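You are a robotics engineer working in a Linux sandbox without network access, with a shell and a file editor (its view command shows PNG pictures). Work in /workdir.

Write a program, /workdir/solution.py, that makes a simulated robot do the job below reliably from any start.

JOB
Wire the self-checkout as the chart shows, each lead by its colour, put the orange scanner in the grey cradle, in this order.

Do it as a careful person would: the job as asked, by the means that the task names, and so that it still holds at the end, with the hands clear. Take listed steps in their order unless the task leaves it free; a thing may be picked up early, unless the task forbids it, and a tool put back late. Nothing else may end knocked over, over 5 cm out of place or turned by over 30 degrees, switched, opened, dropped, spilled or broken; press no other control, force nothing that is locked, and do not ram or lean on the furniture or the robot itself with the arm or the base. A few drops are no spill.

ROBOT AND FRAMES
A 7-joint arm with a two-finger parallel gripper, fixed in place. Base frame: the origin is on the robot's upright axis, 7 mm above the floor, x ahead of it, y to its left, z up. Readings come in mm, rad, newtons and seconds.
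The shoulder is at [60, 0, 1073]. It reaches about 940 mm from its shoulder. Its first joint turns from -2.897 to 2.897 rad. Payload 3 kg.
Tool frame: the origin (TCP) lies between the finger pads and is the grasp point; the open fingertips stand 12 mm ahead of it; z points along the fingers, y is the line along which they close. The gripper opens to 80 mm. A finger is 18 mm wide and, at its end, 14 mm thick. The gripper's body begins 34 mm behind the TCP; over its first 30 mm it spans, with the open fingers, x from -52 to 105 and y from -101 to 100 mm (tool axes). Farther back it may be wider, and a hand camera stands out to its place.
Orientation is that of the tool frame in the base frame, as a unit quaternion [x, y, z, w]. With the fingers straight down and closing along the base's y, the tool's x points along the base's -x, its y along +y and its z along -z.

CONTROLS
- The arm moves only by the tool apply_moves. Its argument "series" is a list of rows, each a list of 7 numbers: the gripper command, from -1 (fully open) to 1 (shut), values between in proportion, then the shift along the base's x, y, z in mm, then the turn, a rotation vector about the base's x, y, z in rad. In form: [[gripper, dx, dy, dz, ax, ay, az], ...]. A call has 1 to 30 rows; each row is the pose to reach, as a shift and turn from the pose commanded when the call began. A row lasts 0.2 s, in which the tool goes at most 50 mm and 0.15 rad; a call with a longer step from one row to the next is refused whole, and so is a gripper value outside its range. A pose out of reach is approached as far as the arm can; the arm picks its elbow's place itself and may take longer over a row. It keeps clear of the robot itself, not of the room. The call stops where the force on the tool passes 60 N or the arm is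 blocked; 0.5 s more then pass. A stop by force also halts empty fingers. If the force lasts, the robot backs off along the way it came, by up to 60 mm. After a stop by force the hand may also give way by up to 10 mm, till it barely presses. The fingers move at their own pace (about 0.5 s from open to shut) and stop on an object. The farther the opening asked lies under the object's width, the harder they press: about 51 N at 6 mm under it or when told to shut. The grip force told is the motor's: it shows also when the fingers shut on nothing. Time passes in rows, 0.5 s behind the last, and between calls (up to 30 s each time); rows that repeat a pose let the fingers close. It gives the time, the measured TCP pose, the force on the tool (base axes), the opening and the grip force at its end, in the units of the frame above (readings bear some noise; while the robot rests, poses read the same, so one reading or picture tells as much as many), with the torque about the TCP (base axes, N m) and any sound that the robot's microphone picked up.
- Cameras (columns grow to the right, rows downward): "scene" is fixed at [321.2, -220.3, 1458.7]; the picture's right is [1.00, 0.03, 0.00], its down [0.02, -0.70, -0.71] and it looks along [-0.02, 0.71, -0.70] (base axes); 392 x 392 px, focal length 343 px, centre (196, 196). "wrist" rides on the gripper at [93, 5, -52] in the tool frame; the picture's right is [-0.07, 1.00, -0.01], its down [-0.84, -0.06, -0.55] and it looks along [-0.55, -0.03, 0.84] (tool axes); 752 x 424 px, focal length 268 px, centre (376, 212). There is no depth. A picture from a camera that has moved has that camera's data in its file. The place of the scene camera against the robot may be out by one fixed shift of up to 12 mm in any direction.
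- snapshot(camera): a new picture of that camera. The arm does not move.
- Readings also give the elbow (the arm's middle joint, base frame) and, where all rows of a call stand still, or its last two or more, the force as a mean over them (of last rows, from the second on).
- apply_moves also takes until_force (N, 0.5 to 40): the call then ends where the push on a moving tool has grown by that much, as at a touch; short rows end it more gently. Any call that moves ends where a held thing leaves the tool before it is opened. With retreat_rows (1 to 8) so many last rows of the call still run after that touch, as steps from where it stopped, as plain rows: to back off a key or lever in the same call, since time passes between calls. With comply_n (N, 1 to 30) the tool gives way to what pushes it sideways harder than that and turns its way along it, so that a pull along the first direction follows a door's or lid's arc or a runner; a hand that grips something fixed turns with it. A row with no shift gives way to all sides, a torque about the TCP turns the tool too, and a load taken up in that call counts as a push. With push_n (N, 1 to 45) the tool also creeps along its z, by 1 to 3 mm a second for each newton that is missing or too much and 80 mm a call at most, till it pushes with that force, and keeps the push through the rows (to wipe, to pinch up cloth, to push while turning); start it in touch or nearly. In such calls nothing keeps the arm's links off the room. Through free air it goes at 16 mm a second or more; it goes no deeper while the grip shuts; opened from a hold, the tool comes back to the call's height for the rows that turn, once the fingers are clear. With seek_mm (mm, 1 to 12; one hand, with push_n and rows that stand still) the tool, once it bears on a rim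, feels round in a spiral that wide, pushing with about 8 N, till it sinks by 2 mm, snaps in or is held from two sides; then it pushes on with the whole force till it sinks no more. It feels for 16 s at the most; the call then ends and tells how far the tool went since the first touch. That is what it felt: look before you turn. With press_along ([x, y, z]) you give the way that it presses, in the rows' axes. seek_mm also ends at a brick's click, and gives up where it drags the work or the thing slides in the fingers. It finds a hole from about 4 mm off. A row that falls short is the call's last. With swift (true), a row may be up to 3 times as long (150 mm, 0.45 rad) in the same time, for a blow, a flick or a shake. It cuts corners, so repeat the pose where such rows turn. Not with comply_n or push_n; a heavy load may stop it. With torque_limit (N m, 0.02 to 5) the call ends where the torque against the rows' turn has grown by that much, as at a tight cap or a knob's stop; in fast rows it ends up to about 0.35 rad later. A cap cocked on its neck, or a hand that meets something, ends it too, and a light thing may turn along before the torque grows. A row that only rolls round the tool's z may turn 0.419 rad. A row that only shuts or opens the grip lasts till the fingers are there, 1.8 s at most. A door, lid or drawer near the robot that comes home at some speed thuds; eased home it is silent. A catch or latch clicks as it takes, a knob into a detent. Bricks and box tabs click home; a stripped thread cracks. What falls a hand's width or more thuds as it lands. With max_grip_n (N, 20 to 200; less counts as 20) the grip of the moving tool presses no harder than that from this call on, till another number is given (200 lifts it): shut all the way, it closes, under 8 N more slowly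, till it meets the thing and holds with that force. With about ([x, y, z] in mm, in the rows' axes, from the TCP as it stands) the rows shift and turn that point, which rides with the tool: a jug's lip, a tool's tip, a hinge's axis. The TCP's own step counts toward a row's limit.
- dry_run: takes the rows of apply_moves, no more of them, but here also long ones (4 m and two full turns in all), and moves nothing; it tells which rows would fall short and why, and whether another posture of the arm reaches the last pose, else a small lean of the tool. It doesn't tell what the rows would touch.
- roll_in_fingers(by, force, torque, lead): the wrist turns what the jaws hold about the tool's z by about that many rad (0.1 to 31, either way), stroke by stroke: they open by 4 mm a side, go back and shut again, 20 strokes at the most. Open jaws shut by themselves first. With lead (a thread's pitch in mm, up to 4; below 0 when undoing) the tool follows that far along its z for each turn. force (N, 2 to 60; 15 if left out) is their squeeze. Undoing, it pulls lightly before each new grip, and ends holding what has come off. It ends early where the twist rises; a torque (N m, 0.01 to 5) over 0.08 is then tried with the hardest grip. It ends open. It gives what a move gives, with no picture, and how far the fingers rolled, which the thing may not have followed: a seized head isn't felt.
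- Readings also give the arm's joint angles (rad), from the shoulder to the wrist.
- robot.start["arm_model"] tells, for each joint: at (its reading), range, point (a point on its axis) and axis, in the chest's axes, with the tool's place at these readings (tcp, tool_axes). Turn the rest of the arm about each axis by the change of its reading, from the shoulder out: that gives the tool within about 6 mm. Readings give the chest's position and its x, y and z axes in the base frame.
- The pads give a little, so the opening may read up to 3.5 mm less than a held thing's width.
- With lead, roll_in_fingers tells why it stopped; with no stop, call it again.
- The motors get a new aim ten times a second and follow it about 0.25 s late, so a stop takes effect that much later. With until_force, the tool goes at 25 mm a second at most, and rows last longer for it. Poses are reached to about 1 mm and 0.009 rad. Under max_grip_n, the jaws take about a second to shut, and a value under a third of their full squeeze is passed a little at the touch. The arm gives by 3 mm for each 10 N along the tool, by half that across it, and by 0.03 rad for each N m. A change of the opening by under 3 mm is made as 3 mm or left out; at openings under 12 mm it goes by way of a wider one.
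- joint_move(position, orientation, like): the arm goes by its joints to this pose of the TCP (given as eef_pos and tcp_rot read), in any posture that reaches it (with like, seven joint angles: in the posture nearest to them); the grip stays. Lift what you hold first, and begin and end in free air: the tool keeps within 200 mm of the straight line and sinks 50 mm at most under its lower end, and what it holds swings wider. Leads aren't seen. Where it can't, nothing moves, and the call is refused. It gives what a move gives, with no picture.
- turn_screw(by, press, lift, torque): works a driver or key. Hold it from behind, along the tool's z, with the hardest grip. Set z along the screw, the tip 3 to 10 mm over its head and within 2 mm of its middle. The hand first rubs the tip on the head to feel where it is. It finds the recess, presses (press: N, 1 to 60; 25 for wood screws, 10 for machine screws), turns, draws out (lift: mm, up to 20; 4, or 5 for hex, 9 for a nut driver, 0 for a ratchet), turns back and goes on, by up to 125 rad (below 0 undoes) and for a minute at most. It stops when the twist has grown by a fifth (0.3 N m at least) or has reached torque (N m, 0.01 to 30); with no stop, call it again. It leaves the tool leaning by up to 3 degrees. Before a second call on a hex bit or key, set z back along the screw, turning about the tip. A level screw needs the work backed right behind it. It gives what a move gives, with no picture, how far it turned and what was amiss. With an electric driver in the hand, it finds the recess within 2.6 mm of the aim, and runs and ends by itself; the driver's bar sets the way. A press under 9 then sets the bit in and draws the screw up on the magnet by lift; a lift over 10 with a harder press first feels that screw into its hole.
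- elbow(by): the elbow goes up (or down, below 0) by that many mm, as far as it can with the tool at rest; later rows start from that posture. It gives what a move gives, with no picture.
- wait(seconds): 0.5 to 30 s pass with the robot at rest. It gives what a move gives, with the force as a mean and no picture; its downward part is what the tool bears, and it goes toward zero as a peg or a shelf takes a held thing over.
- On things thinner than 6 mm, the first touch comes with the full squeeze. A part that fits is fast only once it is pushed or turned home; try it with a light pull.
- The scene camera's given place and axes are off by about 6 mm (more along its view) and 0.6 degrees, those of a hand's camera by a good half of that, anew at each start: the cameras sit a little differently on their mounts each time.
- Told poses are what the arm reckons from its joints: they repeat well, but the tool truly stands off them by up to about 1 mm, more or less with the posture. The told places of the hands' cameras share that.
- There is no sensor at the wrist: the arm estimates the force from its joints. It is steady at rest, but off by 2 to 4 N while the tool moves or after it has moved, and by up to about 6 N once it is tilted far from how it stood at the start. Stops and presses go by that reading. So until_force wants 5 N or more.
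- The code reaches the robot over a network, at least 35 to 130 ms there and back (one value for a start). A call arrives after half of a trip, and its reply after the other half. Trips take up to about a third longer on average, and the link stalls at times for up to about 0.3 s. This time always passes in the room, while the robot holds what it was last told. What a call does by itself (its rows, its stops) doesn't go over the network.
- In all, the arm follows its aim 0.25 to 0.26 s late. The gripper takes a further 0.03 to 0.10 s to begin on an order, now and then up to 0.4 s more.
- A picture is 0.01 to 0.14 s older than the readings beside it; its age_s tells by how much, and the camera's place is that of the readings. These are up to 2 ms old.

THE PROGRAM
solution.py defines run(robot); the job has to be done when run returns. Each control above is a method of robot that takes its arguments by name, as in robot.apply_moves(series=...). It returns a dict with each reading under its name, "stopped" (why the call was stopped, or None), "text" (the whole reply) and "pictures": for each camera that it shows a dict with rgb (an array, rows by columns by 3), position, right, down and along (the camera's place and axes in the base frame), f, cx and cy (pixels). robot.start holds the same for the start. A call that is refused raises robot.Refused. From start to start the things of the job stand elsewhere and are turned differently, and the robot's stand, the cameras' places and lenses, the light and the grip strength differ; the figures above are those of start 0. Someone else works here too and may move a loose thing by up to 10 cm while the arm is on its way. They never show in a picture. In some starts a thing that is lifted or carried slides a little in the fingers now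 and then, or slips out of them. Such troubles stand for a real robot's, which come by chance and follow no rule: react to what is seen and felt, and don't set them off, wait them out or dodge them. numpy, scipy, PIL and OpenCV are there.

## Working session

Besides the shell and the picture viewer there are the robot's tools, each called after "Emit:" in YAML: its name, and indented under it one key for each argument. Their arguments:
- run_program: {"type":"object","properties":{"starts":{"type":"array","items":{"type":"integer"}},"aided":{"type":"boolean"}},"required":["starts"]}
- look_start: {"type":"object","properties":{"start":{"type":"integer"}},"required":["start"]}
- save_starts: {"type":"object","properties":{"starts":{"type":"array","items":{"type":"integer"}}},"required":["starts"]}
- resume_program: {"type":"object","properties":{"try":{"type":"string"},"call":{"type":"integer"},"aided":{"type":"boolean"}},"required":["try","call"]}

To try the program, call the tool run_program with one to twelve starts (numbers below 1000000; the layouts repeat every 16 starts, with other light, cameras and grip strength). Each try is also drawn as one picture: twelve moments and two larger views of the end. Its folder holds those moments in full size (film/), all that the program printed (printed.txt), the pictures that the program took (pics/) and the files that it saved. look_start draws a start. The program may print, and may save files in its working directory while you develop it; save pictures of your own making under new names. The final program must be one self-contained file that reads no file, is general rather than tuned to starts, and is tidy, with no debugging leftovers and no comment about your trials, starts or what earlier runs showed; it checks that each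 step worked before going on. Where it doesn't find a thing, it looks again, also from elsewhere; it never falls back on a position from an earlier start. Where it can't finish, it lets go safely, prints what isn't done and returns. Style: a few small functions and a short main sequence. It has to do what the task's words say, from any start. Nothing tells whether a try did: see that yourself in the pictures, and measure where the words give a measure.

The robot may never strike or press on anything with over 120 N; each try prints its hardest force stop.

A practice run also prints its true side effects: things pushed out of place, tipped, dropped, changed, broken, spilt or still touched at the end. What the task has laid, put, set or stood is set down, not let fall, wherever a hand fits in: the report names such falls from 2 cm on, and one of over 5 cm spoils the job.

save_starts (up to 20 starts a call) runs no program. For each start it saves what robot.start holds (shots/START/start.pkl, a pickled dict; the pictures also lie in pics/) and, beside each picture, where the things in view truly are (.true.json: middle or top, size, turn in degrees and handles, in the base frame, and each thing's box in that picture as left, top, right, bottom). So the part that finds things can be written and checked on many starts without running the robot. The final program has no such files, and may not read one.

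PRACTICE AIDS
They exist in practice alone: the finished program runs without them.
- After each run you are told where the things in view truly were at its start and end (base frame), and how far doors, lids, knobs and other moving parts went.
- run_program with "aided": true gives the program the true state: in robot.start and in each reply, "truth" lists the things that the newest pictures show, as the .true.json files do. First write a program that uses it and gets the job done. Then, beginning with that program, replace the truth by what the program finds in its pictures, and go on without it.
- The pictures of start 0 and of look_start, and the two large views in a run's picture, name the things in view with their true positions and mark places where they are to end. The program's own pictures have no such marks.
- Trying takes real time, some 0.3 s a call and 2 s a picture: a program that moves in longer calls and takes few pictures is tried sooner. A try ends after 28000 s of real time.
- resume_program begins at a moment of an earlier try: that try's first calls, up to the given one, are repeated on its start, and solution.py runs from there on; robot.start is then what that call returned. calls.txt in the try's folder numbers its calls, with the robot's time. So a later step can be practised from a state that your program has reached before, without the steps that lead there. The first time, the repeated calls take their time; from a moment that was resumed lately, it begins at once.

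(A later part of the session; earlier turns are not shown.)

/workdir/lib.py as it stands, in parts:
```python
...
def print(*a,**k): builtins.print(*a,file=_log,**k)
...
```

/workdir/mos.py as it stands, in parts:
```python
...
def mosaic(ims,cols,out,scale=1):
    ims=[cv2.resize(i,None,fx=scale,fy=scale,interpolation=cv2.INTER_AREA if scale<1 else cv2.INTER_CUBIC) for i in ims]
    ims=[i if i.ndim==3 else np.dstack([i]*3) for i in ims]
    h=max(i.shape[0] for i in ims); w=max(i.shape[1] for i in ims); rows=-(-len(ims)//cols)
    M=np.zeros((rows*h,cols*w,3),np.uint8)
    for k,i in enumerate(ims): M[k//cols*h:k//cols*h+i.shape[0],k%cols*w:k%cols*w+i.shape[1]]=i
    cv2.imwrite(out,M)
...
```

Emit:
run_program:
  starts: [2024,2025,2026,2027,2028,2029,2030,2031,2032,2033,2034,2035]

```text
start 2024: the program ran to its end; ended at 755 s after 372 calls; force stops 0; side effects: none; picture: runs/104_start2024/film.png
truly, at the start (base frame, mm): red lead middle [571.0, 251.0, 744.0]; red plug middle [434.0, 309.0, 747.0], turned 73.0 degrees; red plug middle [456.0, 351.0, 747.0], turned 61.0 degrees; yellow lead middle [150.0, 714.0, 744.0]; yellow plug middle [308.0, 642.0, 747.0], turned -79.0 degrees; yellow plug middle [270.0, 729.0, 747.0], turned -139.0 degrees; green lead middle [98.0, 707.0, 745.0]; green plug middle [154.0, 584.0, 747.0], turned -111.0 degrees; green plug middle [210.0, 592.0, 748.0], turned -166.0 degrees; blue lead middle [624.0, 367.0, 744.0]; blue plug middle [460.0, 403.0, 748.0], turned 88.0 degrees; blue plug middle [541.0, 477.0, 748.0], turned 89.0 degrees; orange scanner middle [419.0, 519.0, 754.0], turned 125.0 degrees; grey cradle top [404.0, 787.0, 787.0], turned -46.0 degrees
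truly, at the end (base frame, mm): red lead middle [292.0, 681.0, 758.0]; red plug middle [429.0, 644.0, 772.0], turned -46.0 degrees; red plug middle [245.0, 835.0, 771.0], turned -46.0 degrees; yellow lead middle [308.0, 576.0, 753.0]; yellow plug middle [346.0, 730.0, 771.0], turned -45.0 degrees; yellow plug middle [457.0, 615.0, 771.0], turned -47.0 degrees; green lead middle [469.0, 395.0, 752.0]; green plug middle [623.0, 442.0, 771.0], turned -46.0 degrees; green plug middle [512.0, 557.0, 772.0], turned -46.0 degrees; blue lead middle [525.0, 352.0, 753.0]; blue plug middle [541.0, 530.0, 771.0], turned -46.0 degrees; blue plug middle [725.0, 339.0, 771.0], turned -46.0 degrees; orange scanner middle [407.0, 786.0, 800.0], turned 134.0 degrees; grey cradle top [404.0, 787.0, 787.0], turned -46.0 degrees
Plugged in: yellow at reader, yellow at port 2, red at printer, red at port 1, blue at port 5, blue at router, green at card terminal, green at port 4

start 2025: the program ran to its end; ended at 864 s after 414 calls; force stops 0; side effects: none; picture: runs/104_start2025/film.png
truly, at the start (base frame, mm): red lead middle [376.0, 205.0, 745.0]; red plug middle [246.0, 282.0, 748.0], turned 35.0 degrees; red plug middle [290.0, 336.0, 748.0], turned 47.0 degrees; yellow lead middle [111.0, 583.0, 746.0]; yellow plug middle [203.0, 423.0, 748.0], turned -142.0 degrees; yellow plug middle [233.0, 564.0, 748.0], turned -169.0 degrees; green lead middle [146.0, 508.0, 745.0]; green plug middle [272.0, 449.0, 748.0], turned -143.0 degrees; green plug middle [279.0, 482.0, 748.0], turned -131.0 degrees; blue lead middle [392.0, 270.0, 745.0]; blue plug middle [251.0, 336.0, 749.0], turned 55.0 degrees; blue plug middle [283.0, 381.0, 749.0], turned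 55.0 degrees; orange scanner middle [325.0, 522.0, 755.0], turned -130.0 degrees; grey cradle top [305.0, 691.0, 788.0], turned -43.0 degrees
truly, at the end (base frame, mm): red lead middle [146.0, 544.0, 753.0]; red plug middle [144.0, 731.0, 772.0], turned -43.0 degrees; red plug middle [335.0, 548.0, 772.0], turned -44.0 degrees; yellow lead middle [216.0, 478.0, 753.0]; yellow plug middle [249.0, 631.0, 772.0], turned -43.0 degrees; yellow plug middle [365.0, 522.0, 772.0], turned -44.0 degrees; green lead middle [432.0, 287.0, 753.0]; green plug middle [540.0, 357.0, 772.0], turned -45.0 degrees; green plug middle [424.0, 467.0, 772.0], turned -43.0 degrees; blue lead middle [552.0, 278.0, 754.0]; blue plug middle [647.0, 258.0, 772.0], turned -43.0 degrees; blue plug middle [454.0, 440.0, 772.0], turned -42.0 degrees; orange scanner middle [307.0, 690.0, 801.0], turned -44.0 degrees; grey cradle top [305.0, 691.0, 788.0], turned -43.0 degrees
Plugged in: yellow at reader, yellow at port 2, red at printer, red at port 1, blue at port 5, blue at router, green at card terminal, green at port 4

start 2026: the program ran to its end; ended at 877 s after 447 calls; force stops 0; side effects: none; picture: runs/104_start2026/film.png
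truly, at the start (base frame, mm): red lead middle [477.0, 299.0, 745.0]; red plug middle [342.0, 372.0, 748.0], turned 59.0 degrees; red plug middle [367.0, 388.0, 748.0], turned 77.0 degrees; yellow lead middle [193.0, 738.0, 745.0]; yellow plug middle [260.0, 626.0, 748.0], turned -114.0 degrees; yellow plug middle [316.0, 628.0, 748.0], turned -148.0 degrees; green lead middle [21.0, 612.0, 744.0]; green plug middle [167.0, 527.0, 748.0], turned -117.0 degrees; green plug middle [155.0, 595.0, 748.0], turned -117.0 degrees; blue lead middle [598.0, 338.0, 745.0]; blue plug middle [522.0, 435.0, 749.0], turned 34.0 degrees; blue plug middle [524.0, 494.0, 749.0], turned 53.0 degrees; orange scanner middle [370.0, 525.0, 755.0], turned 148.0 degrees; grey cradle top [350.0, 782.0, 788.0], turned -44.0 degrees
truly, at the end (base frame, mm): red lead middle [225.0, 665.0, 755.0]; red plug middle [380.0, 640.0, 773.0], turned -43.0 degrees; red plug middle [188.0, 823.0, 772.0], turned -44.0 degrees; yellow lead middle [258.0, 572.0, 754.0]; yellow plug middle [293.0, 723.0, 773.0], turned -44.0 degrees; yellow plug middle [409.0, 613.0, 772.0], turned -44.0 degrees; green lead middle [432.0, 390.0, 755.0]; green plug middle [583.0, 447.0, 773.0], turned -44.0 degrees; green plug middle [467.0, 557.0, 773.0], turned -43.0 degrees; blue lead middle [523.0, 357.0, 754.0]; blue plug middle [690.0, 348.0, 772.0], turned -44.0 degrees; blue plug middle [498.0, 531.0, 773.0], turned -43.0 degrees; orange scanner middle [350.0, 782.0, 801.0], turned -44.0 degrees; grey cradle top [350.0, 782.0, 788.0], turned -44.0 degrees
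Trying again: the fingers did not shut squarely on the orange thing
Plugged in: yellow at reader, yellow at port 2, red at printer, red at port 1, blue at router, blue at port 5, green at card terminal, green at port 4

start 2027: the program ran to its end; ended at 836 s after 411 calls; force stops 0; side effects: none; picture: runs/104_start2027/film.png
truly, at the start (base frame, mm): red lead middle [366.0, 122.0, 751.0]; red plug middle [303.0, 273.0, 756.0], turned -3.0 degrees; red plug middle [371.0, 261.0, 756.0], turned 28.0 degrees; yellow lead middle [124.0, 561.0, 752.0]; yellow plug middle [197.0, 463.0, 756.0], turned -86.0 degrees; yellow plug middle [281.0, 505.0, 756.0], turned -91.0 degrees; green lead middle [31.0, 534.0, 752.0]; green plug middle [35.0, 400.0, 756.0], turned -141.0 degrees; green plug middle [171.0, 415.0, 756.0], turned -136.0 degrees; blue lead middle [453.0, 351.0, 752.0]; blue plug middle [321.0, 427.0, 757.0], turned 76.0 degrees; blue plug middle [351.0, 443.0, 757.0], turned 86.0 degrees; orange scanner middle [217.0, 330.0, 763.0], turned -62.0 degrees; grey cradle top [252.0, 684.0, 796.0], turned -42.0 degrees
truly, at the end (base frame, mm): red lead middle [98.0, 532.0, 762.0]; red plug middle [89.0, 720.0, 779.0], turned -42.0 degrees; red plug middle [286.0, 543.0, 780.0], turned -42.0 degrees; yellow lead middle [152.0, 469.0, 760.0]; yellow plug middle [316.0, 516.0, 779.0], turned -42.0 degrees; yellow plug middle [197.0, 623.0, 780.0], turned -41.0 degrees; green lead middle [345.0, 295.0, 761.0]; green plug middle [494.0, 355.0, 780.0], turned -42.0 degrees; green plug middle [375.0, 463.0, 780.0], turned -42.0 degrees; blue lead middle [438.0, 265.0, 761.0]; blue plug middle [603.0, 260.0, 780.0], turned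 -42.0 degrees; blue plug middle [407.0, 437.0, 780.0], turned -41.0 degrees; orange scanner middle [253.0, 683.0, 809.0], turned -42.0 degrees; grey cradle top [252.0, 684.0, 796.0], turned -42.0 degrees
Plugged in: yellow at port 2, yellow at reader, red at printer, red at port 1, blue at port 5, blue at router, green at card terminal, green at port 4

start 2028: the program ran to its end; ended at 830 s after 412 calls; force stops 0; side effects: none; picture: runs/104_start2028/film.png
truly, at the start (base frame, mm): red lead middle [555.0, 191.0, 740.0]; red plug middle [435.0, 229.0, 743.0], turned 52.0 degrees; red plug middle [419.0, 299.0, 743.0], turned 55.0 degrees; yellow lead middle [245.0, 682.0, 740.0]; yellow plug middle [276.0, 527.0, 743.0], turned -139.0 degrees; yellow plug middle [366.0, 586.0, 743.0], turned -174.0 degrees; green lead middle [98.0, 559.0, 740.0]; green plug middle [195.0, 426.0, 743.0], turned -145.0 degrees; green plug middle [231.0, 510.0, 743.0], turned -150.0 degrees; blue lead middle [629.0, 269.0, 740.0]; blue plug middle [524.0, 361.0, 744.0], turned 10.0 degrees; blue plug middle [571.0, 428.0, 744.0], turned 32.0 degrees; orange scanner middle [335.0, 384.0, 750.0], turned 85.0 degrees; grey cradle top [370.0, 732.0, 783.0], turned -43.0 degrees
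truly, at the end (base frame, mm): red lead middle [262.0, 622.0, 754.0]; red plug middle [401.0, 591.0, 768.0], turned -44.0 degrees; red plug middle [209.0, 773.0, 767.0], turned -44.0 degrees; yellow lead middle [274.0, 511.0, 748.0]; yellow plug middle [430.0, 563.0, 767.0], turned -44.0 degrees; yellow plug middle [314.0, 673.0, 767.0], turned -43.0 degrees; green lead middle [511.0, 399.0, 750.0]; green plug middle [489.0, 508.0, 767.0], turned -43.0 degrees; green plug middle [605.0, 398.0, 767.0], turned -43.0 degrees; blue lead middle [523.0, 290.0, 748.0]; blue plug middle [519.0, 482.0, 767.0], turned -43.0 degrees; blue plug middle [711.0, 300.0, 767.0], turned -44.0 degrees; orange scanner middle [373.0, 732.0, 796.0], turned 136.0 degrees; grey cradle top [370.0, 732.0, 783.0], turned -43.0 degrees
Plugged in: yellow at reader, yellow at port 2, red at printer, red at port 1, blue at port 5, blue at router, green at card terminal, green at port 4

start 2029: the program ran to its end; ended at 771 s after 378 calls; force stops 0; side effects: none; picture: runs/104_start2029/film.png
truly, at the start (base frame, mm): red lead middle [494.0, 313.0, 741.0]; red plug middle [345.0, 346.0, 744.0], turned 67.0 degrees; red plug middle [367.0, 396.0, 744.0], turned 67.0 degrees; yellow lead middle [158.0, 689.0, 740.0]; yellow plug middle [285.0, 596.0, 744.0], turned -131.0 degrees; yellow plug middle [290.0, 634.0, 744.0], turned -130.0 degrees; green lead middle [150.0, 583.0, 740.0]; green plug middle [260.0, 451.0, 744.0], turned -108.0 degrees; green plug middle [243.0, 536.0, 744.0], turned -141.0 degrees; blue lead middle [571.0, 318.0, 743.0]; blue plug middle [472.0, 395.0, 745.0], turned 25.0 degrees; blue plug middle [494.0, 472.0, 745.0], turned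 10.0 degrees; orange scanner middle [426.0, 494.0, 751.0], turned 112.0 degrees; grey cradle top [428.0, 752.0, 784.0], turned -49.0 degrees
truly, at the end (base frame, mm): red lead middle [292.0, 639.0, 765.0]; red plug middle [445.0, 608.0, 768.0], turned 131.0 degrees; red plug middle [271.0, 808.0, 768.0], turned -49.0 degrees; yellow lead middle [314.0, 553.0, 750.0]; yellow plug middle [366.0, 699.0, 768.0], turned -49.0 degrees; yellow plug middle [471.0, 578.0, 768.0], turned -50.0 degrees; green lead middle [461.0, 379.0, 748.0]; green plug middle [628.0, 396.0, 768.0], turned -49.0 degrees; green plug middle [523.0, 517.0, 768.0], turned -49.0 degrees; blue lead middle [561.0, 313.0, 751.0]; blue plug middle [725.0, 288.0, 768.0], turned -49.0 degrees; blue plug middle [551.0, 488.0, 768.0], turned -49.0 degrees; orange scanner middle [429.0, 750.0, 797.0], turned 131.0 degrees; grey cradle top [428.0, 752.0, 784.0], turned -49.0 degrees; wiring chart middle [644.0, 778.0, 867.0], turned -52.0 degrees
Trying again: the fingers did not shut on the cable alone
Plugged in: yellow at reader, yellow at port 2, red at printer, red at port 1, blue at port 5, blue at router, green at card terminal, green at port 4

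start 2030: the program ran to its end; ended at 854 s after 423 calls; force stops 0; side effects: none; picture: runs/104_start2030/film.png
truly, at the start (base frame, mm): red lead middle [524.0, -43.0, 749.0]; red plug middle [453.0, 53.0, 752.0], turned -19.0 degrees; red plug middle [484.0, 122.0, 752.0], turned 13.0 degrees; yellow lead middle [262.0, 536.0, 749.0]; yellow plug middle [327.0, 454.0, 752.0], turned -107.0 degrees; yellow plug middle [406.0, 426.0, 752.0], turned -139.0 degrees; green lead middle [177.0, 392.0, 749.0]; green plug middle [250.0, 224.0, 752.0], turned -142.0 degrees; green plug middle [219.0, 327.0, 752.0], turned 153.0 degrees; blue lead middle [709.0, 85.0, 749.0]; blue plug middle [608.0, 169.0, 753.0], turned 24.0 degrees; blue plug middle [606.0, 214.0, 753.0], turned 35.0 degrees; orange scanner middle [408.0, 263.0, 759.0], turned -17.0 degrees; grey cradle top [407.0, 548.0, 792.0], turned -46.0 degrees
truly, at the end (base frame, mm): red lead middle [288.0, 418.0, 760.0]; red plug middle [433.0, 405.0, 776.0], turned -46.0 degrees; red plug middle [247.0, 595.0, 776.0], turned -46.0 degrees; yellow lead middle [297.0, 335.0, 756.0]; yellow plug middle [460.0, 376.0, 775.0], turned -46.0 degrees; yellow plug middle [349.0, 491.0, 776.0], turned -46.0 degrees; green lead middle [478.0, 152.0, 758.0]; green plug middle [629.0, 205.0, 776.0], turned -45.0 degrees; green plug middle [517.0, 319.0, 777.0], turned -46.0 degrees; blue lead middle [539.0, 103.0, 757.0]; blue plug middle [546.0, 292.0, 776.0], turned -45.0 degrees; blue plug middle [731.0, 102.0, 776.0], turned -46.0 degrees; orange scanner middle [407.0, 549.0, 805.0], turned 134.0 degrees; grey cradle top [407.0, 548.0, 792.0], turned -46.0 degrees
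Trying again: the fingers did not shut squarely on the orange thing
Plugged in: yellow at reader, yellow at port 2, red at printer, red at port 1, blue at port 5, blue at router, green at card terminal, green at port 4

start 2031: the program ran to its end; ended at 1557 s after 741 calls; force stops 0; side effects: none; picture: runs/104_start2031/film.png
truly, at the start (base frame, mm): red lead middle [441.0, 289.0, 752.0]; red plug middle [284.0, 354.0, 756.0], turned 53.0 degrees; red plug middle [349.0, 382.0, 756.0], turned 75.0 degrees; yellow lead middle [206.0, 643.0, 752.0]; yellow plug middle [244.0, 465.0, 756.0], turned -170.0 degrees; yellow plug middle [308.0, 579.0, 756.0], turned -173.0 degrees; green lead middle [68.0, 603.0, 752.0]; green plug middle [89.0, 491.0, 756.0], turned -88.0 degrees; green plug middle [182.0, 480.0, 756.0], turned -156.0 degrees; blue lead middle [620.0, 288.0, 752.0]; blue plug middle [462.0, 385.0, 757.0], turned 61.0 degrees; blue plug middle [566.0, 374.0, 757.0], turned 85.0 degrees; orange scanner middle [407.0, 536.0, 763.0], turned 45.0 degrees; grey cradle top [326.0, 726.0, 796.0], turned -41.0 degrees
truly, at the end (base frame, mm): red lead middle [177.0, 585.0, 783.0]; red plug middle [363.0, 586.0, 779.0], turned 138.0 degrees; red plug middle [163.0, 759.0, 780.0], turned -41.0 degrees; yellow lead middle [242.0, 499.0, 760.0]; yellow plug middle [394.0, 560.0, 779.0], turned -41.0 degrees; yellow plug middle [273.0, 664.0, 779.0], turned -40.0 degrees; green lead middle [478.0, 420.0, 776.0]; green plug middle [455.0, 507.0, 780.0], turned -41.0 degrees; green plug middle [576.0, 403.0, 780.0], turned -41.0 degrees; blue lead middle [509.0, 309.0, 763.0]; blue plug middle [486.0, 483.0, 780.0],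 turned 140.0 degrees; blue plug middle [686.0, 309.0, 780.0], turned 138.0 degrees; orange scanner middle [326.0, 726.0, 809.0], turned 139.0 degrees; grey cradle top [326.0, 726.0, 796.0], turned -41.0 degrees
Trying again: a move ended early (stopped in row 3: the held thing left the tool; the commanded pose is now the measured one)
Trying again: the fingers did not shut squarely on the orange thing
Trying again: the orange thing has slipped out or sits badly in the fingers
Trying again: a move ended early (None)
Trying again: a move ended early (None)
Trying again: a move ended early (stopped in row 3: the held thing left the tool; the commanded pose is now the measured one)
Trying again: a move ended early (None)
Trying again: a move ended early (None)
Trying again: the green thing is no longer where it was seen
Trying again: a move ended early (None)
Trying again: the fingers did not shut squarely on the green thing
Plugged in: yellow at reader, yellow at port 2, red at printer, red at port 1, blue at router, blue at port 5, green at port 4, green at card terminal

start 2032: the program ran to its end; ended at 822 s after 397 calls; force stops 0; side effects: none; picture: runs/104_start2032/film.png
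truly, at the start (base frame, mm): red lead middle [428.0, 97.0, 733.0]; red plug middle [332.0, 230.0, 739.0], turned 33.0 degrees; red plug middle [414.0, 240.0, 739.0], turned 16.0 degrees; yellow lead middle [85.0, 654.0, 736.0]; yellow plug middle [196.0, 591.0, 739.0], turned -144.0 degrees; yellow plug middle [243.0, 604.0, 739.0], turned -112.0 degrees; green lead middle [200.0, 607.0, 737.0]; green plug middle [287.0, 484.0, 739.0], turned -132.0 degrees; green plug middle [324.0, 525.0, 739.0], turned -132.0 degrees; blue lead middle [591.0, 294.0, 736.0]; blue plug middle [450.0, 342.0, 740.0], turned 77.0 degrees; blue plug middle [470.0, 388.0, 740.0], turned 82.0 degrees; orange scanner middle [365.0, 386.0, 746.0], turned -47.0 degrees; grey cradle top [360.0, 698.0, 779.0], turned -47.0 degrees
truly, at the end (base frame, mm): red lead middle [193.0, 561.0, 744.0]; red plug middle [201.0, 748.0, 764.0], turned -46.0 degrees; red plug middle [383.0, 555.0, 764.0], turned -47.0 degrees; yellow lead middle [258.0, 491.0, 745.0]; yellow plug middle [301.0, 642.0, 763.0], turned -47.0 degrees; yellow plug middle [410.0, 526.0, 763.0], turned -47.0 degrees; green lead middle [419.0, 306.0, 744.0]; green plug middle [574.0, 350.0, 763.0], turned -47.0 degrees; green plug middle [465.0, 467.0, 764.0], turned -47.0 degrees; blue lead middle [585.0, 277.0, 743.0]; blue plug middle [675.0, 246.0, 763.0], turned -47.0 degrees; blue plug middle [494.0, 439.0, 763.0], turned -46.0 degrees; orange scanner middle [362.0, 698.0, 792.0], turned -46.0 degrees; grey cradle top [360.0, 698.0, 779.0], turned -47.0 degrees
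Plugged in: yellow at reader, yellow at port 2, red at printer, red at port 1, blue at port 5, blue at router, green at card terminal, green at port 4

start 2033: the program ran to its end; ended at 1073 s after 523 calls; force stops 0; side effects: none; picture: runs/104_start2033/film.png
truly, at the start (base frame, mm): red lead middle [572.0, 84.0, 743.0]; red plug middle [457.0, 189.0, 745.0], turned 30.0 degrees; red plug middle [505.0, 216.0, 745.0], turned 31.0 degrees; yellow lead middle [231.0, 486.0, 744.0]; yellow plug middle [374.0, 410.0, 745.0], turned -93.0 degrees; yellow plug middle [379.0, 492.0, 745.0], turned -103.0 degrees; green lead middle [165.0, 466.0, 745.0]; green plug middle [209.0, 306.0, 745.0], turned -164.0 degrees; green plug middle [215.0, 358.0, 747.0], turned 168.0 degrees; blue lead middle [502.0, 152.0, 742.0]; blue plug middle [358.0, 210.0, 746.0], turned 58.0 degrees; blue plug middle [387.0, 256.0, 746.0], turned 58.0 degrees; orange scanner middle [542.0, 300.0, 752.0], turned 29.0 degrees; grey cradle top [415.0, 578.0, 785.0], turned -44.0 degrees
truly, at the end (base frame, mm): red lead middle [308.0, 467.0, 755.0]; red plug middle [445.0, 437.0, 769.0], turned -44.0 degrees; red plug middle [254.0, 620.0, 769.0], turned -44.0 degrees; yellow lead middle [326.0, 364.0, 753.0]; yellow plug middle [474.0, 409.0, 769.0], turned 136.0 degrees; yellow plug middle [359.0, 519.0, 768.0], turned 137.0 degrees; green lead middle [500.0, 190.0, 750.0]; green plug middle [647.0, 243.0, 769.0], turned -44.0 degrees; green plug middle [532.0, 354.0, 769.0], turned -44.0 degrees; blue lead middle [659.0, 166.0, 751.0]; blue plug middle [753.0, 144.0, 769.0], turned -44.0 degrees; blue plug middle [562.0, 327.0, 769.0], turned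 -43.0 degrees; orange scanner middle [417.0, 577.0, 798.0], turned 136.0 degrees; grey cradle top [415.0, 578.0, 785.0], turned -44.0 degrees
Trying again: the fingers did not shut on the cable alone
Trying again: the yellow plug did not snap into the port 2
Plugged in: yellow at port 2, yellow at reader, red at printer, red at port 1, blue at port 5, blue at router, green at card terminal, green at port 4

start 2034: the program ran to its end; ended at 852 s after 427 calls; force stops 0; side effects: none; picture: runs/104_start2034/film.png
truly, at the start (base frame, mm): red lead middle [589.0, 131.0, 743.0]; red plug middle [465.0, 158.0, 747.0], turned 71.0 degrees; red plug middle [449.0, 230.0, 747.0], turned 51.0 degrees; yellow lead middle [242.0, 553.0, 743.0]; yellow plug middle [330.0, 424.0, 747.0], turned -144.0 degrees; yellow plug middle [336.0, 448.0, 747.0], turned -127.0 degrees; green lead middle [241.0, 372.0, 744.0]; green plug middle [349.0, 249.0, 747.0], turned -159.0 degrees; green plug middle [311.0, 269.0, 747.0], turned -136.0 degrees; blue lead middle [611.0, 161.0, 745.0]; blue plug middle [509.0, 210.0, 748.0], turned 11.0 degrees; blue plug middle [508.0, 306.0, 748.0], turned 45.0 degrees; orange scanner middle [428.0, 347.0, 754.0], turned -10.0 degrees; grey cradle top [393.0, 634.0, 787.0], turned -40.0 degrees
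truly, at the end (base frame, mm): red lead middle [294.0, 516.0, 758.0]; red plug middle [433.0, 495.0, 771.0], turned -40.0 degrees; red plug middle [229.0, 664.0, 771.0], turned -40.0 degrees; yellow lead middle [306.0, 433.0, 751.0]; yellow plug middle [341.0, 571.0, 770.0], turned -39.0 degrees; yellow plug middle [463.0, 469.0, 771.0], turned -42.0 degrees; green lead middle [506.0, 249.0, 751.0]; green plug middle [649.0, 316.0, 771.0], turned -40.0 degrees; green plug middle [526.0, 418.0, 771.0], turned -40.0 degrees; blue lead middle [669.0, 244.0, 752.0]; blue plug middle [762.0, 225.0, 771.0], turned -40.0 degrees; blue plug middle [558.0, 394.0, 771.0], turned -39.0 degrees; orange scanner middle [393.0, 635.0, 800.0], turned 140.0 degrees; grey cradle top [393.0, 634.0, 787.0], turned -40.0 degrees; wiring chart middle [693.0, 653.0, 865.0], turned -36.0 degrees
Plugged in: yellow at port 2, yellow at reader, red at printer, red at port 1, blue at port 5, blue at router, green at card terminal, green at port 4

start 2035: the program ran to its end; ended at 738 s after 372 calls; force stops 0; side effects: none; picture: runs/104_start2035/film.png
truly, at the start (base frame, mm): red lead middle [570.0, 144.0, 746.0]; red plug middle [453.0, 213.0, 748.0], turned 56.0 degrees; red plug middle [471.0, 278.0, 748.0], turned 32.0 degrees; yellow lead middle [396.0, 635.0, 744.0]; yellow plug middle [371.0, 493.0, 748.0], turned 148.0 degrees; yellow plug middle [464.0, 496.0, 748.0], turned -173.0 degrees; green lead middle [226.0, 480.0, 744.0]; green plug middle [322.0, 368.0, 748.0], turned -114.0 degrees; green plug middle [357.0, 404.0, 748.0], turned -118.0 degrees; blue lead middle [666.0, 155.0, 746.0]; blue plug middle [583.0, 270.0, 749.0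], turned -24.0 degrees; blue plug middle [640.0, 304.0, 749.0], turned 47.0 degrees; orange scanner middle [511.0, 362.0, 755.0], turned 128.0 degrees; grey cradle top [533.0, 649.0, 788.0], turned -51.0 degrees
truly, at the end (base frame, mm): red lead middle [354.0, 529.0, 755.0]; red plug middle [379.0, 711.0, 772.0], turned -50.0 degrees; red plug middle [544.0, 505.0, 772.0], turned -51.0 degrees; yellow lead middle [410.0, 460.0, 753.0]; yellow plug middle [470.0, 598.0, 771.0], turned -50.0 degrees; yellow plug middle [568.0, 473.0, 772.0], turned -53.0 degrees; green lead middle [610.0, 326.0, 752.0]; green plug middle [620.0, 411.0, 772.0], turned -51.0 degrees; green plug middle [719.0, 285.0, 772.0], turned -51.0 degrees; blue lead middle [720.0, 201.0, 764.0]; blue plug middle [646.0, 381.0, 772.0], turned -50.0 degrees; blue plug middle [811.0, 173.0, 772.0], turned -51.0 degrees; orange scanner middle [535.0, 648.0, 801.0], turned 129.0 degrees; grey cradle top [533.0, 649.0, 788.0], turned -51.0 degrees
Plugged in: yellow at reader, yellow at port 2, red at printer, red at port 1, blue at port 5, blue at router, green at card terminal, green at port 4
```

```bash
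cd /workdir && cmp solution.py runs/104_start2035/solution.py && echo same_file && cat > chk104.py <<'E'
import numpy as np, cv2, mos
D={
2024:([(429,644),(245,835),(346,730),(457,615),(623,442),(512,557),(541,530),(725,339)],(407,786,800),(404,787,787)),
2025:([(144,731),(335,548),(249,631),(365,522),(540,357),(424,467),(647,258),(454,440)],(307,690,801),(305,691,788)),
2026:([(380,640),(188,823),(293,723),(409,613),(583,447),(467,557),(690,348),(498,531)],(350,782,801),(350,782,788)),
2027:([(89,720),(286,543),(316,516),(197,623),(494,355),(375,463),(603,260),(407,437)],(253,683,809),(252,684,796)),
2028:([(401,591),(209,773),(430,563),(314,673),(489,508),(605,398),(519,482),(711,300)],(373,732,796),(370,732,783)),
2029:([(445,608),(271,808),(366,699),(471,578),(628,396),(523,517),(725,288),(551,488)],(429,750,797),(428,752,784)),
2030:([(433,405),(247,595),(460,376),(349,491),(629,205),(517,319),(546,292),(731,102)],(407,549,805),(407,548,792)),
2031:([(363,586),(163,759),(394,560),(273,664),(455,507),(576,403),(486,483),(686,309)],(326,726,809),(326,726,796)),
2032:([(201,748),(383,555),(301,642),(410,526),(574,350),(465,467),(675,246),(494,439)],(362,698,792),(360,698,779)),
2033:([(445,437),(254,620),(474,409),(359,519),(647,243),(532,354),(753,144),(562,327)],(417,577,798),(415,578,785)),
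2034:([(433,495),(229,664),(341,571),(463,469),(649,316),(526,418),(762,225),(558,394)],(393,635,800),(393,634,787)),
2035:([(379,711),(544,505),(470,598),(568,473),(620,411),(719,285),(646,381),(811,173)],(535,648,801),(533,649,788))}
for k,(p,s,c) in D.items():
    p=np.array(p,float); m=p.mean(0); a,n=np.linalg.svd(p-m)[2]
    if a[1]>0:a=-a
    if n@m<0:n=-n
    t=(p-m)@a; o=np.argsort(t)
    print(k,''.join('RRYYGGBB'[i] for i in o),np.round(np.diff(t[o])),np.round(((p-m)@n)[o],1),np.subtract(s,c), round((np.array(c[:2])-m)@n,1))
mos.mosaic([cv2.imread(f'runs/104_start{k}/film.png')[618:982,640:1280] for k in D],3,'v/end104.png',1.0)
E
python3 chk104.py; cat runs/104_start2031/printed.txt
```

```text
same_file
2024 RYRYGBGB [146. 120.  40.  80.  40. 120. 145.] [ 0.3 -0.  -0.1 -0.1 -0.9  1.2 -1.   0.7] [ 3 -1 13] 81.3
2025 RYRYGBGB [145. 120.  40.  81.  40. 120. 146.] [ 0.9 -0.1 -1.7 -0.1  0.2  1.  -0.6  0.5] [ 2 -1 13] 82.0
2026 RYRYGBGB [145. 120.  40.  81.  40. 119. 146.] [ 0.4 -0.  -0.5 -0.1 -0.9  1.5 -1.   0.6] [ 0  0 13] 82.0
2027 RYRYGBGB [145. 120.  40.  79.  41. 120. 145.] [ 0.2 -0.  -0.2 -0.3 -0.4  1.6 -1.4  0.6] [ 1 -1 13] 82.1
2028 RYRYGBGB [145. 120.  40.  81.  40. 120. 144.] [ 0.6 -0.2 -0.3 -0.7 -0.3  1.3 -0.8  0.5] [ 3  0 13] 81.1
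2029 RYRYGBGB [145. 121.  40.  80.  40. 120. 145.] [ 0.2  0.2 -0.  -0.1 -1.   1.1 -1.3  0.9] [ 1 -2 13] 81.8
2030 RYRYGBGB [146. 120.  40.  81.  40. 120. 145.] [ 0.3  0.2 -0.1 -1.2 -0.4  1.3 -0.4  0.2] [ 0  1 13] 81.5
2031 RYRYGBGB [145. 119.  40.  81.  39. 120. 145.] [ 0.2 -0.1 -0.6 -0.1 -0.5  1.5 -0.5 -0. ] [ 0  0 13] 81.5
2032 RYRYGBGB [146. 120.  40.  81.  40. 120. 145.] [ 0.   0.1  0.1 -0.1 -0.6  1.3 -1.5  0.7] [ 2  0 13] 81.4
2033 RYRYGBGB [146. 119.  40.  80.  40. 119. 145.] [ 0.4 -0.2 -0.2 -0.4 -0.1  1.  -1.   0.5] [ 2 -1 13] 81.1
2034 RYRYGBGB [146. 119.  40.  81.  40. 120. 145.] [ 0.6  0.  -0.1 -1.1 -0.4  1.4 -0.9  0.7] [ 0  1 13] 81.7
2035 RYRYGBGB [145. 119.  40.  81.  40. 121. 145.] [ 0.1  0.3 -0.1 -1.4  0.3  1.8 -1.3  0.4] [ 2 -1 13] 81.4
Trying again: a move ended early (stopped in row 3: the held thing left the tool; the commanded pose is now the measured one)
Trying again: the fingers did not shut squarely on the orange thing
Trying again: the orange thing has slipped out or sits badly in the fingers
Trying again: a move ended early (None)
Trying again: a move ended early (None)
Trying again: a move ended early (stopped in row 3: the held thing left the tool; the commanded pose is now the measured one)
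Trying again: a move ended early (None)
Trying again: a move ended early (None)
Trying again: the green thing is no longer where it was seen
Trying again: a move ended early (None)
Trying again: the fingers did not shut squarely on the green thing
Plugged in: yellow at reader, yellow at port 2, red at printer, red at port 1, blue at router, blue at port 5, green at port 4, green at card terminal
```

View /workdir/v/end104.png

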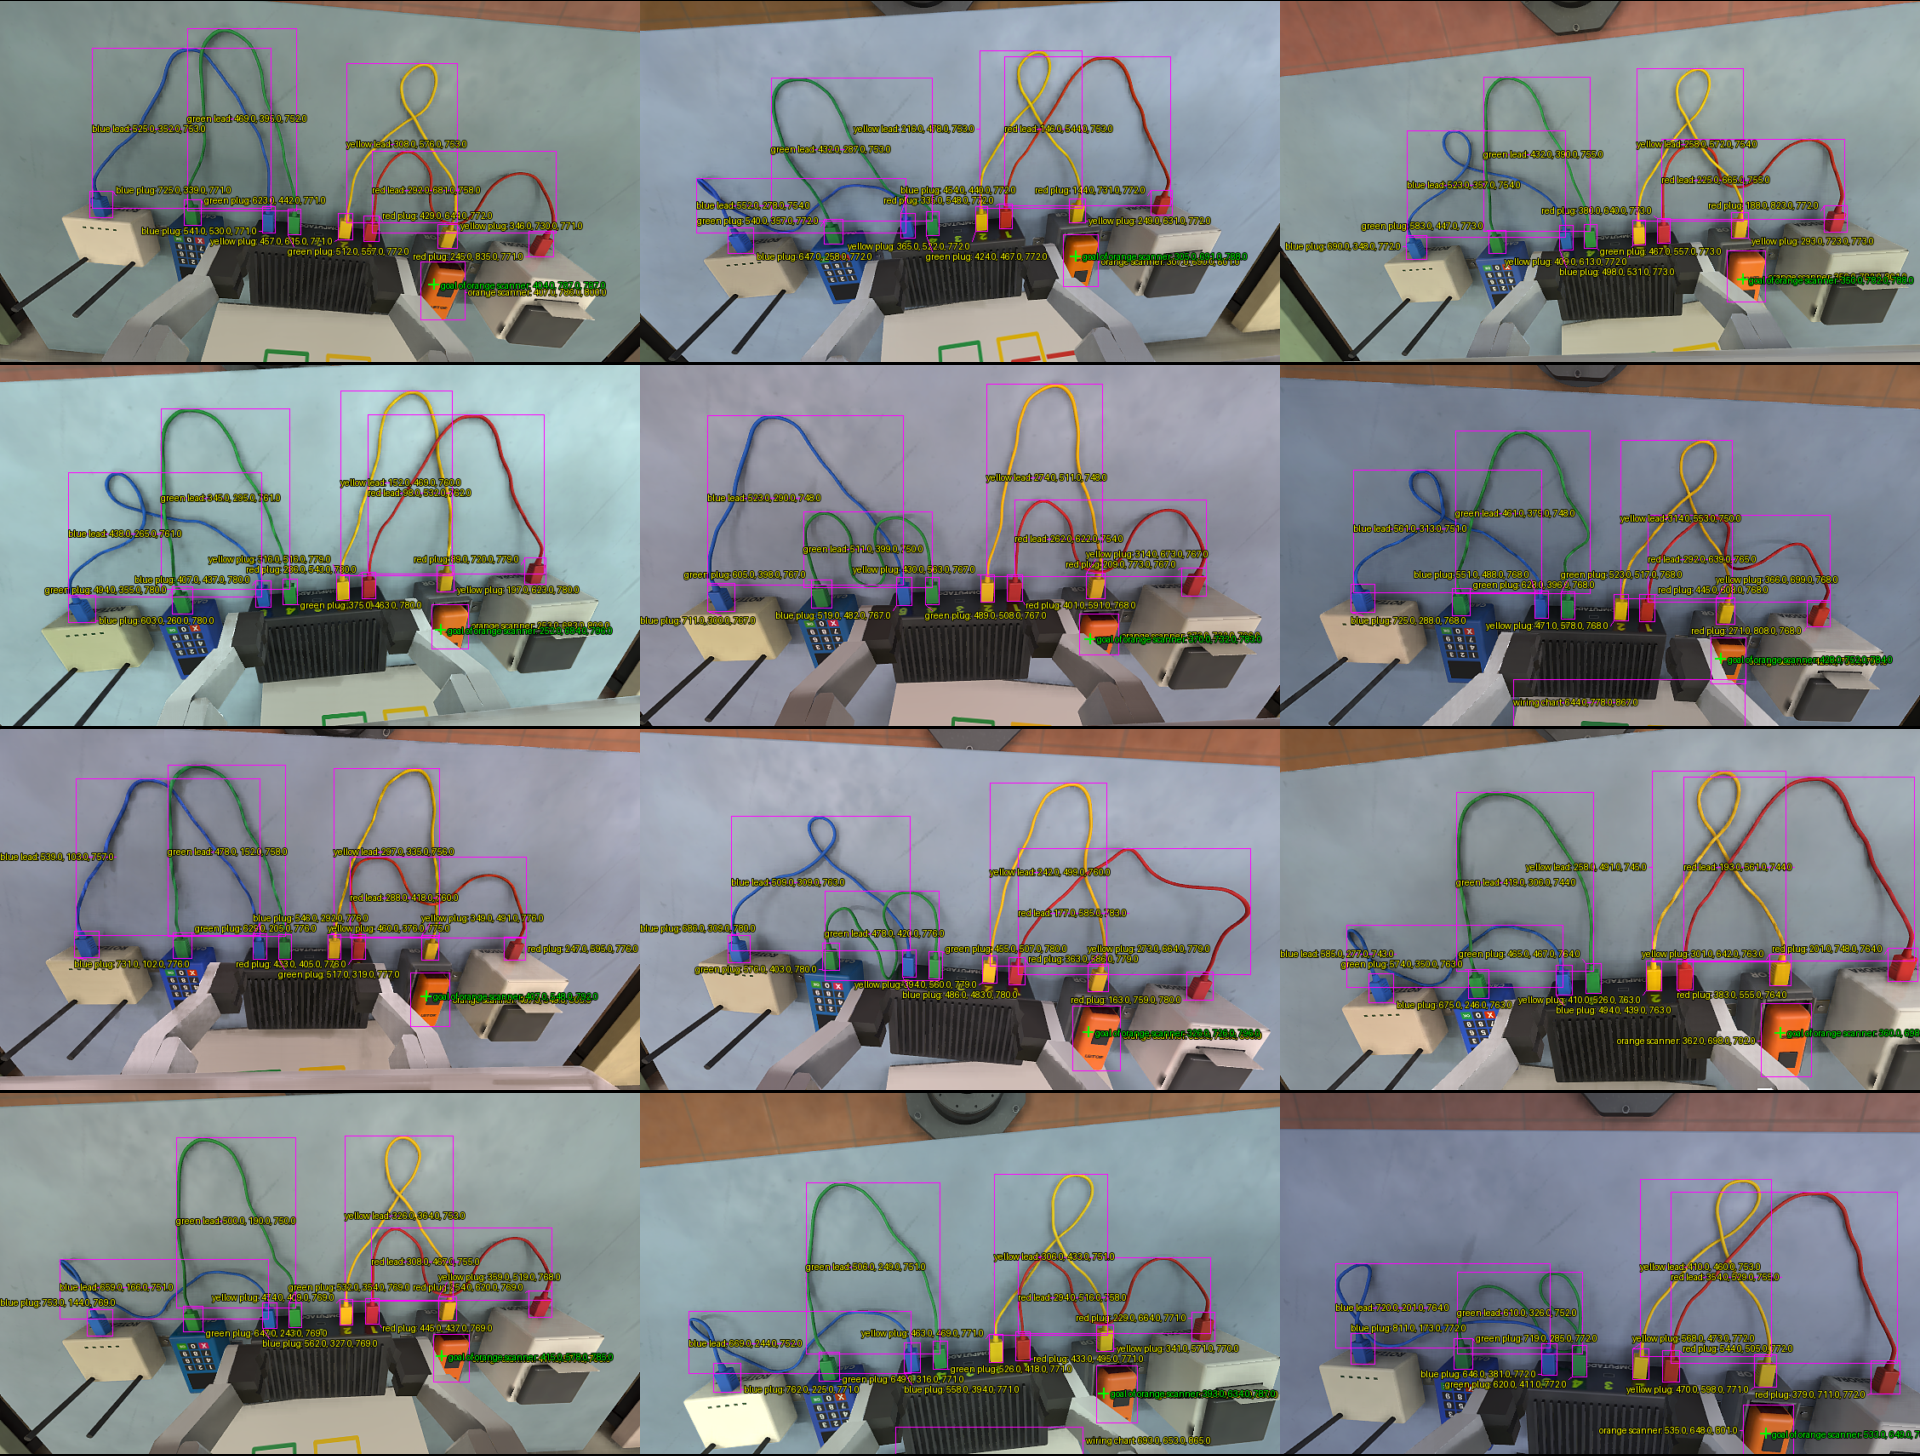

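View /workdir/runs/104_start2031/film.png

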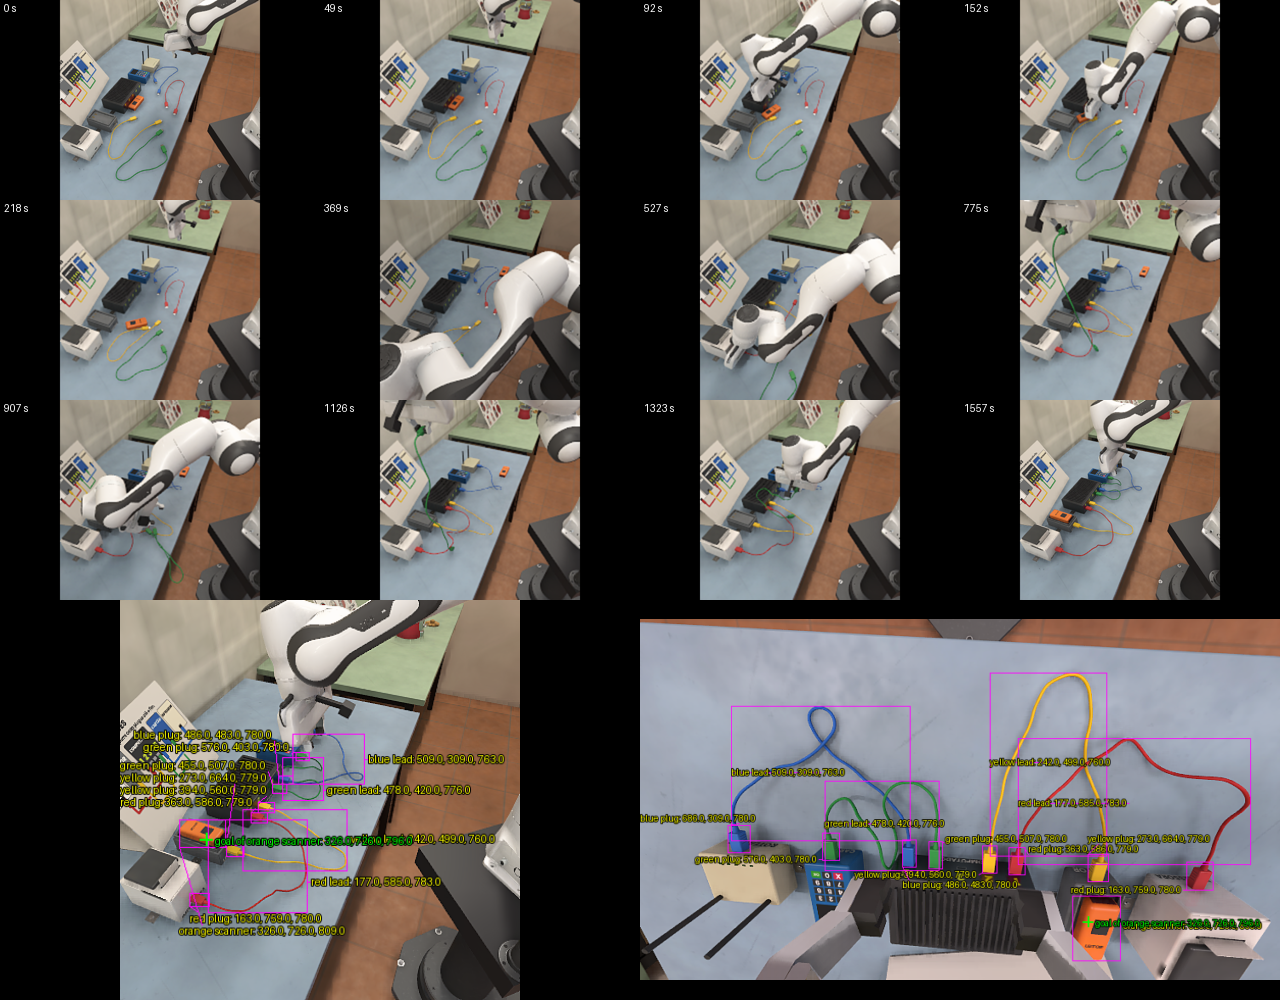

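```bash
cd /workdir && cp solution.py /tmp/solution_104.py && cp -r src src_v8 && awk '$2>745 && $2<905' runs/104_start2031/calls.txt | cut -c1-200; cat src/dev_log.py | head -90; ls runs/104_start2031/pics | wc -l
```

```text
401 746.1 s apply_moves
402 748.5 s apply_moves
403 750.0 s apply_moves
404 750.8 s apply_moves
405 752.0 s apply_moves
406 775.0 s apply_moves
407 779.0 s apply_moves
408 785.6 s apply_moves
409 792.2 s apply_moves
410 798.7 s apply_moves
411 801.5 s apply_moves
412 804.7 s apply_moves
413 805.7 s apply_moves
414 812.5 s apply_moves
415 812.5 s snapshot
416 815.8 s joint_move
417 815.9 s snapshot
418 817.8 s joint_move
419 817.8 s snapshot
420 819.6 s apply_moves
421 822.4 s joint_move
422 822.4 s snapshot
423 823.4 s apply_moves
424 825.8 s apply_moves
425 827.3 s apply_moves
426 828.1 s apply_moves
427 829.2 s apply_moves
428 851.2 s apply_moves
429 857.4 s apply_moves
430 858.6 s apply_moves
431 859.6 s apply_moves
432 861.3 s apply_moves
433 861.4 s snapshot
434 865.0 s joint_move
435 865.0 s snapshot
436 867.1 s joint_move
437 867.1 s snapshot
438 869.6 s joint_move
439 869.6 s snapshot
440 877.0 s joint_move
441 877.0 s snapshot
442 878.4 s apply_moves
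443 881.9 s joint_move
444 882.8 s apply_moves
445 885.2 s apply_moves
446 886.2 s apply_moves
447 892.5 s apply_moves
448 894.7 s apply_moves
449 895.9 s apply_moves
450 902.6 s apply_moves
451 902.7 s snapshot
452 903.7 s apply_moves
import time, pickle
np.set_printoptions(precision=2, suppress=True, linewidth=160)
import builtins
_log=open('log.txt','w',buffering=1)
def print(*a,**k): builtins.print(*a,file=_log,**k)
import os
RES=eval(open('/workdir/resume.txt').read()) if os.path.exists('/workdir/resume.txt') else None
if RES: RES['cal']=pickle.load(open('/workdir/runs/'+RES['run']+'/cal.pkl','rb'))
def dev_resume(arm):
    if not RES: return
    fp,fR,cp,cR,S,table,hues,edge=RES['cal'][:8]; st=RES['cal'][8]
    arm.mount=Pose(st['eef_pos'],Rotation.from_quat(st['tcp_rot']).as_matrix()).inv()@arm.told_camera(st['pictures']['wrist'])
    arm.frame=Pose(fp,fR); arm.camera_fix=Pose(cp,cR); arm.opening=0 if arm.reading['grip_force']>10 else arm.width
    b=Bench.__new__(Bench); b.arm=arm; b.sockets=S; b.edge=edge; b.touched=[]; b.grips={}; b.scanner_in=False; b.side=1
    b.wiring=dict(zip([s for s in SOCKETS if s!='port 3'],'red yellow red yellow green blue green blue'.split()))
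    b.plugged={SOCKETS[int(k)]:b.wiring[SOCKETS[int(k)]] for k in RES['in']}
    b.housings=[(Pose([S[name][0],(front+back)/2,0]),np.array([half,(back-front)/2,top])) for name,half,front,back,top in HOUSINGS]
    b.palette=Palette.__new__(Palette); b.palette.table=table; b.palette.hues=hues
    pickle.dump(RES['cal'],open('cal.pkl','wb'))
    for k,c in enumerate(RES.get('steps',[])):
        try: step(b,c,k) if c in undone(b) else 0
        except Trouble as t: print('Trying again:',t); free_hand(b)
    exec(RES.get('code',''),{**globals(),"b":b,"arm":arm}); b.look_down(0,-220,330); dev_end(b,b.wiring,b.scanner_in)
    return True
class Logged:
    def __init__(s, robot):
        s.r=robot; s.start={**(RES['cal'][8] if RES else {}),**{k:v for k,v in robot.start.items() if not RES or k!='pictures'}}; s.Refused=robot.Refused; s.n=0; s.truth=robot.start.get('truth'); s.quiet=False
    def __getattr__(s, name):
        def call(**kw):
            t0=time.time()
            try: r=getattr(s.r,name)(**kw)
            except s.r.Refused as e:
                print('   REFUSED',name,e,kw if name!='apply_moves' else ''); raise
            s.n+=1
            if r.get('truth'): s.truth=r['truth']
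            if name in('snapshot',): print(f'   #{s.n} snap {kw["camera"]} {r.get("taken")}')
            elif name=='dry_run': print(r['text'])
            else:
                known=('t:','eef_pos','tcp_rot','force:','ft_torque','grip_','joint','elbow','chest','mean force')
                extra=[l for l in r['text'].split('\n') if not l.startswith(known)]
                print(f'   #{s.n} {name[:5]} t={r["t"]} ({time.time()-t0:.1f}) p={np.round(s.arm.frame.inv()(r["eef_pos"]),1).tolist()} F={np.round(r["force"]@s.arm.frame.R,1).tolist()} r={np.round(rotvec(s.arm.frame.R.T@Rotation.from_quat(r["tcp_rot"]).as_matrix()@s.arm.aim.R.T@s.arm.frame.R)/DEG,1).tolist() if RES else ""} w={r["grip_width"]}/{r["grip_force"]}',{k:v for k,v in kw.items() if k not in("series","position","orientation","like","press_along")},len(kw.get('series',[])),*extra)
            return r
        return call
def dev_true(arm,colour):
    out=[]
    for t in arm.robot.truth or []:
        if t['name'] in (colour+' plug',colour+' scanner'):
            y=(t['yaw']+90)*DEG-heading(arm.frame.R[:,0]); R=turn(y*Z)
            out.append((Pose(arm.frame.inv()(t['centre'])+{'blue':-1.5,'orange':0}.get(colour,.5)*R[:,0],R),t))
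    return out
def dev_truth(arm,tag,colour,pose,score):
    T=dev_true(arm,colour); s=f'  ~{tag} {colour} at {pose.p.round(1).tolist()} pitch {np.arcsin(pose.R[2,0])/DEG:.1f} score {score:.2f}'
    if T:
        p,t=min(T,key=lambda a:norm(a[0].p-pose.p)); s+=f" true-off {pose.inv()(p.p).round(1).tolist()} dyaw {wrap(heading(p.R[:,0])-heading(pose.R[:,0]))/DEG:.0f} tilt {t['tilt']} h {t['foot_top_z'][1]-t['foot_top_z'][0]:.0f}"
    print(s)
def dev_scene(scene):
    print('  scene',*[f"{c[0]}({t.p[0]:.0f},{t.p[1]:.0f},{heading(t.R[:,0])/DEG:.0f}/{t.score*100:.0f})" for c in HUES for t in scene.things[c]])
_kept=[]
def dev_keep(arm,view,tag,colour,expected):
    _kept.append((tag,arm.robot.n,colour,arm.pose.p,arm.pose.R,expected.p,expected.R,[(a.p,a.R,t) for a,t in dev_true(arm,colour)])); pickle.dump(_kept,open('kept.pkl','wb'))
def dev_cal(bench):
    arm=bench.arm; pickle.dump((arm.frame.p,arm.frame.R,arm.camera_fix.p,arm.camera_fix.R,bench.sockets,bench.palette.table,bench.palette.hues,bench.edge,dict(arm.robot.start)),open('cal.pkl','wb'))
def dev_end(bench,wiring,done):
    arm=bench.arm; Scene(bench)
    for k,c in wiring.items(): dev_truth(arm,'END '+k,c,bench.seat(k),0)
    dev_truth(arm,'END cradle',SCANNER,bench.cradled(),0)
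    print('RESULT',len(bench.plugged),done,arm.reading['t']); builtins.print('RESULT',len(bench.plugged),done)
322
```

```bash
cd /workdir && awk '{d=$2-p; if(d>17) print $1,$2,d; p=$2}' runs/104_start2031/calls.txt; cat > solution.py <<'E'
def run(robot):
    print(robot.start["text"])
    print(robot.start.get("arm_model", {}).get("range"))
E
```

```text
169 306.9 22.7
264 500.6 22.5
406 775.0 23
428 851.2 22
550 1126.5 21.6
576 1188.6 23.2
613 1295.0 23.3
730 1536.3 22.4
```

Emit:
resume_program:
  try: "104_start2031"
  call: 406

```text
start 2031: the program ran to its end; ended at 775 s after 0 calls; force stops 0; side effects: sc green lead a is still touched; picture: runs/105_start2031/film.png
truly, at the start (base frame, mm): red lead middle [441.0, 289.0, 752.0]; red plug middle [284.0, 354.0, 756.0], turned 53.0 degrees; red plug middle [349.0, 382.0, 756.0], turned 75.0 degrees; yellow lead middle [206.0, 643.0, 752.0]; yellow plug middle [244.0, 465.0, 756.0], turned -170.0 degrees; yellow plug middle [308.0, 579.0, 756.0], turned -173.0 degrees; green lead middle [68.0, 603.0, 752.0]; green plug middle [89.0, 491.0, 756.0], turned -88.0 degrees; green plug middle [182.0, 480.0, 756.0], turned -156.0 degrees; blue lead middle [620.0, 288.0, 752.0]; blue plug middle [462.0, 385.0, 757.0], turned 61.0 degrees; blue plug middle [566.0, 374.0, 757.0], turned 85.0 degrees; orange scanner middle [407.0, 536.0, 763.0], turned 45.0 degrees; grey cradle top [326.0, 726.0, 796.0], turned -41.0 degrees
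truly, at the end (base frame, mm): red lead middle [207.0, 600.0, 774.0]; red plug middle [363.0, 585.0, 780.0], turned 139.0 degrees; red plug middle [163.0, 759.0, 779.0], turned -41.0 degrees; yellow lead middle [239.0, 502.0, 761.0]; yellow plug middle [394.0, 560.0, 780.0], turned -41.0 degrees; yellow plug middle [273.0, 664.0, 779.0], turned -40.0 degrees; green lead middle [133.0, 658.0, 1046.0]; green plug middle [189.0, 639.0, 1277.0], turned -126.0 degrees; green plug middle [124.0, 609.0, 774.0], turned 3.0 degrees; blue lead middle [509.0, 308.0, 766.0]; blue plug middle [486.0, 483.0, 780.0], turned 140.0 degrees; blue plug middle [686.0, 309.0, 780.0], turned 138.0 degrees; orange scanner middle [593.0, 164.0, 763.0], turned 49.0 degrees; grey cradle top [326.0, 726.0, 796.0], turned -41.0 degrees
t: 775.0
eef_pos: [187.5, 639.6, 1286.7]
tcp_rot: [0.309, 0.947, -0.028, 0.084]
force: [2.2, 0.0, -2.1]
ft_torque: [0.05, 0.18, -0.08]
grip_width: 17.0
grip_force: 43.9
joint angles: [1.484, 0.688, -0.145, 0.469, -0.077, 2.065, 1.965]
elbow: [95.1, 262.0, 1265.0]
out of reach, approached as far as the arm can: row 30 (row 30: the arm is stretched; short by 19.0 mm and 0.035 rad)
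joints allow a turn about the tool's z of: [0.175, -5.585]
chest position: [0.0, 0.0, 1072.9]
chest axes: [[1.0, 0.0, 0.0], [0.0, 1.0, 0.0], [0.0, 0.0, 1.0]]
[[-2.86234, 2.86234], [-1.72788, 1.72788], [-2.86234, 2.86234], [0.10472, 3.03687], [-2.86234, 2.86234], [-0.57596, 3.12414], [-3.64774, 2.07694]]
```

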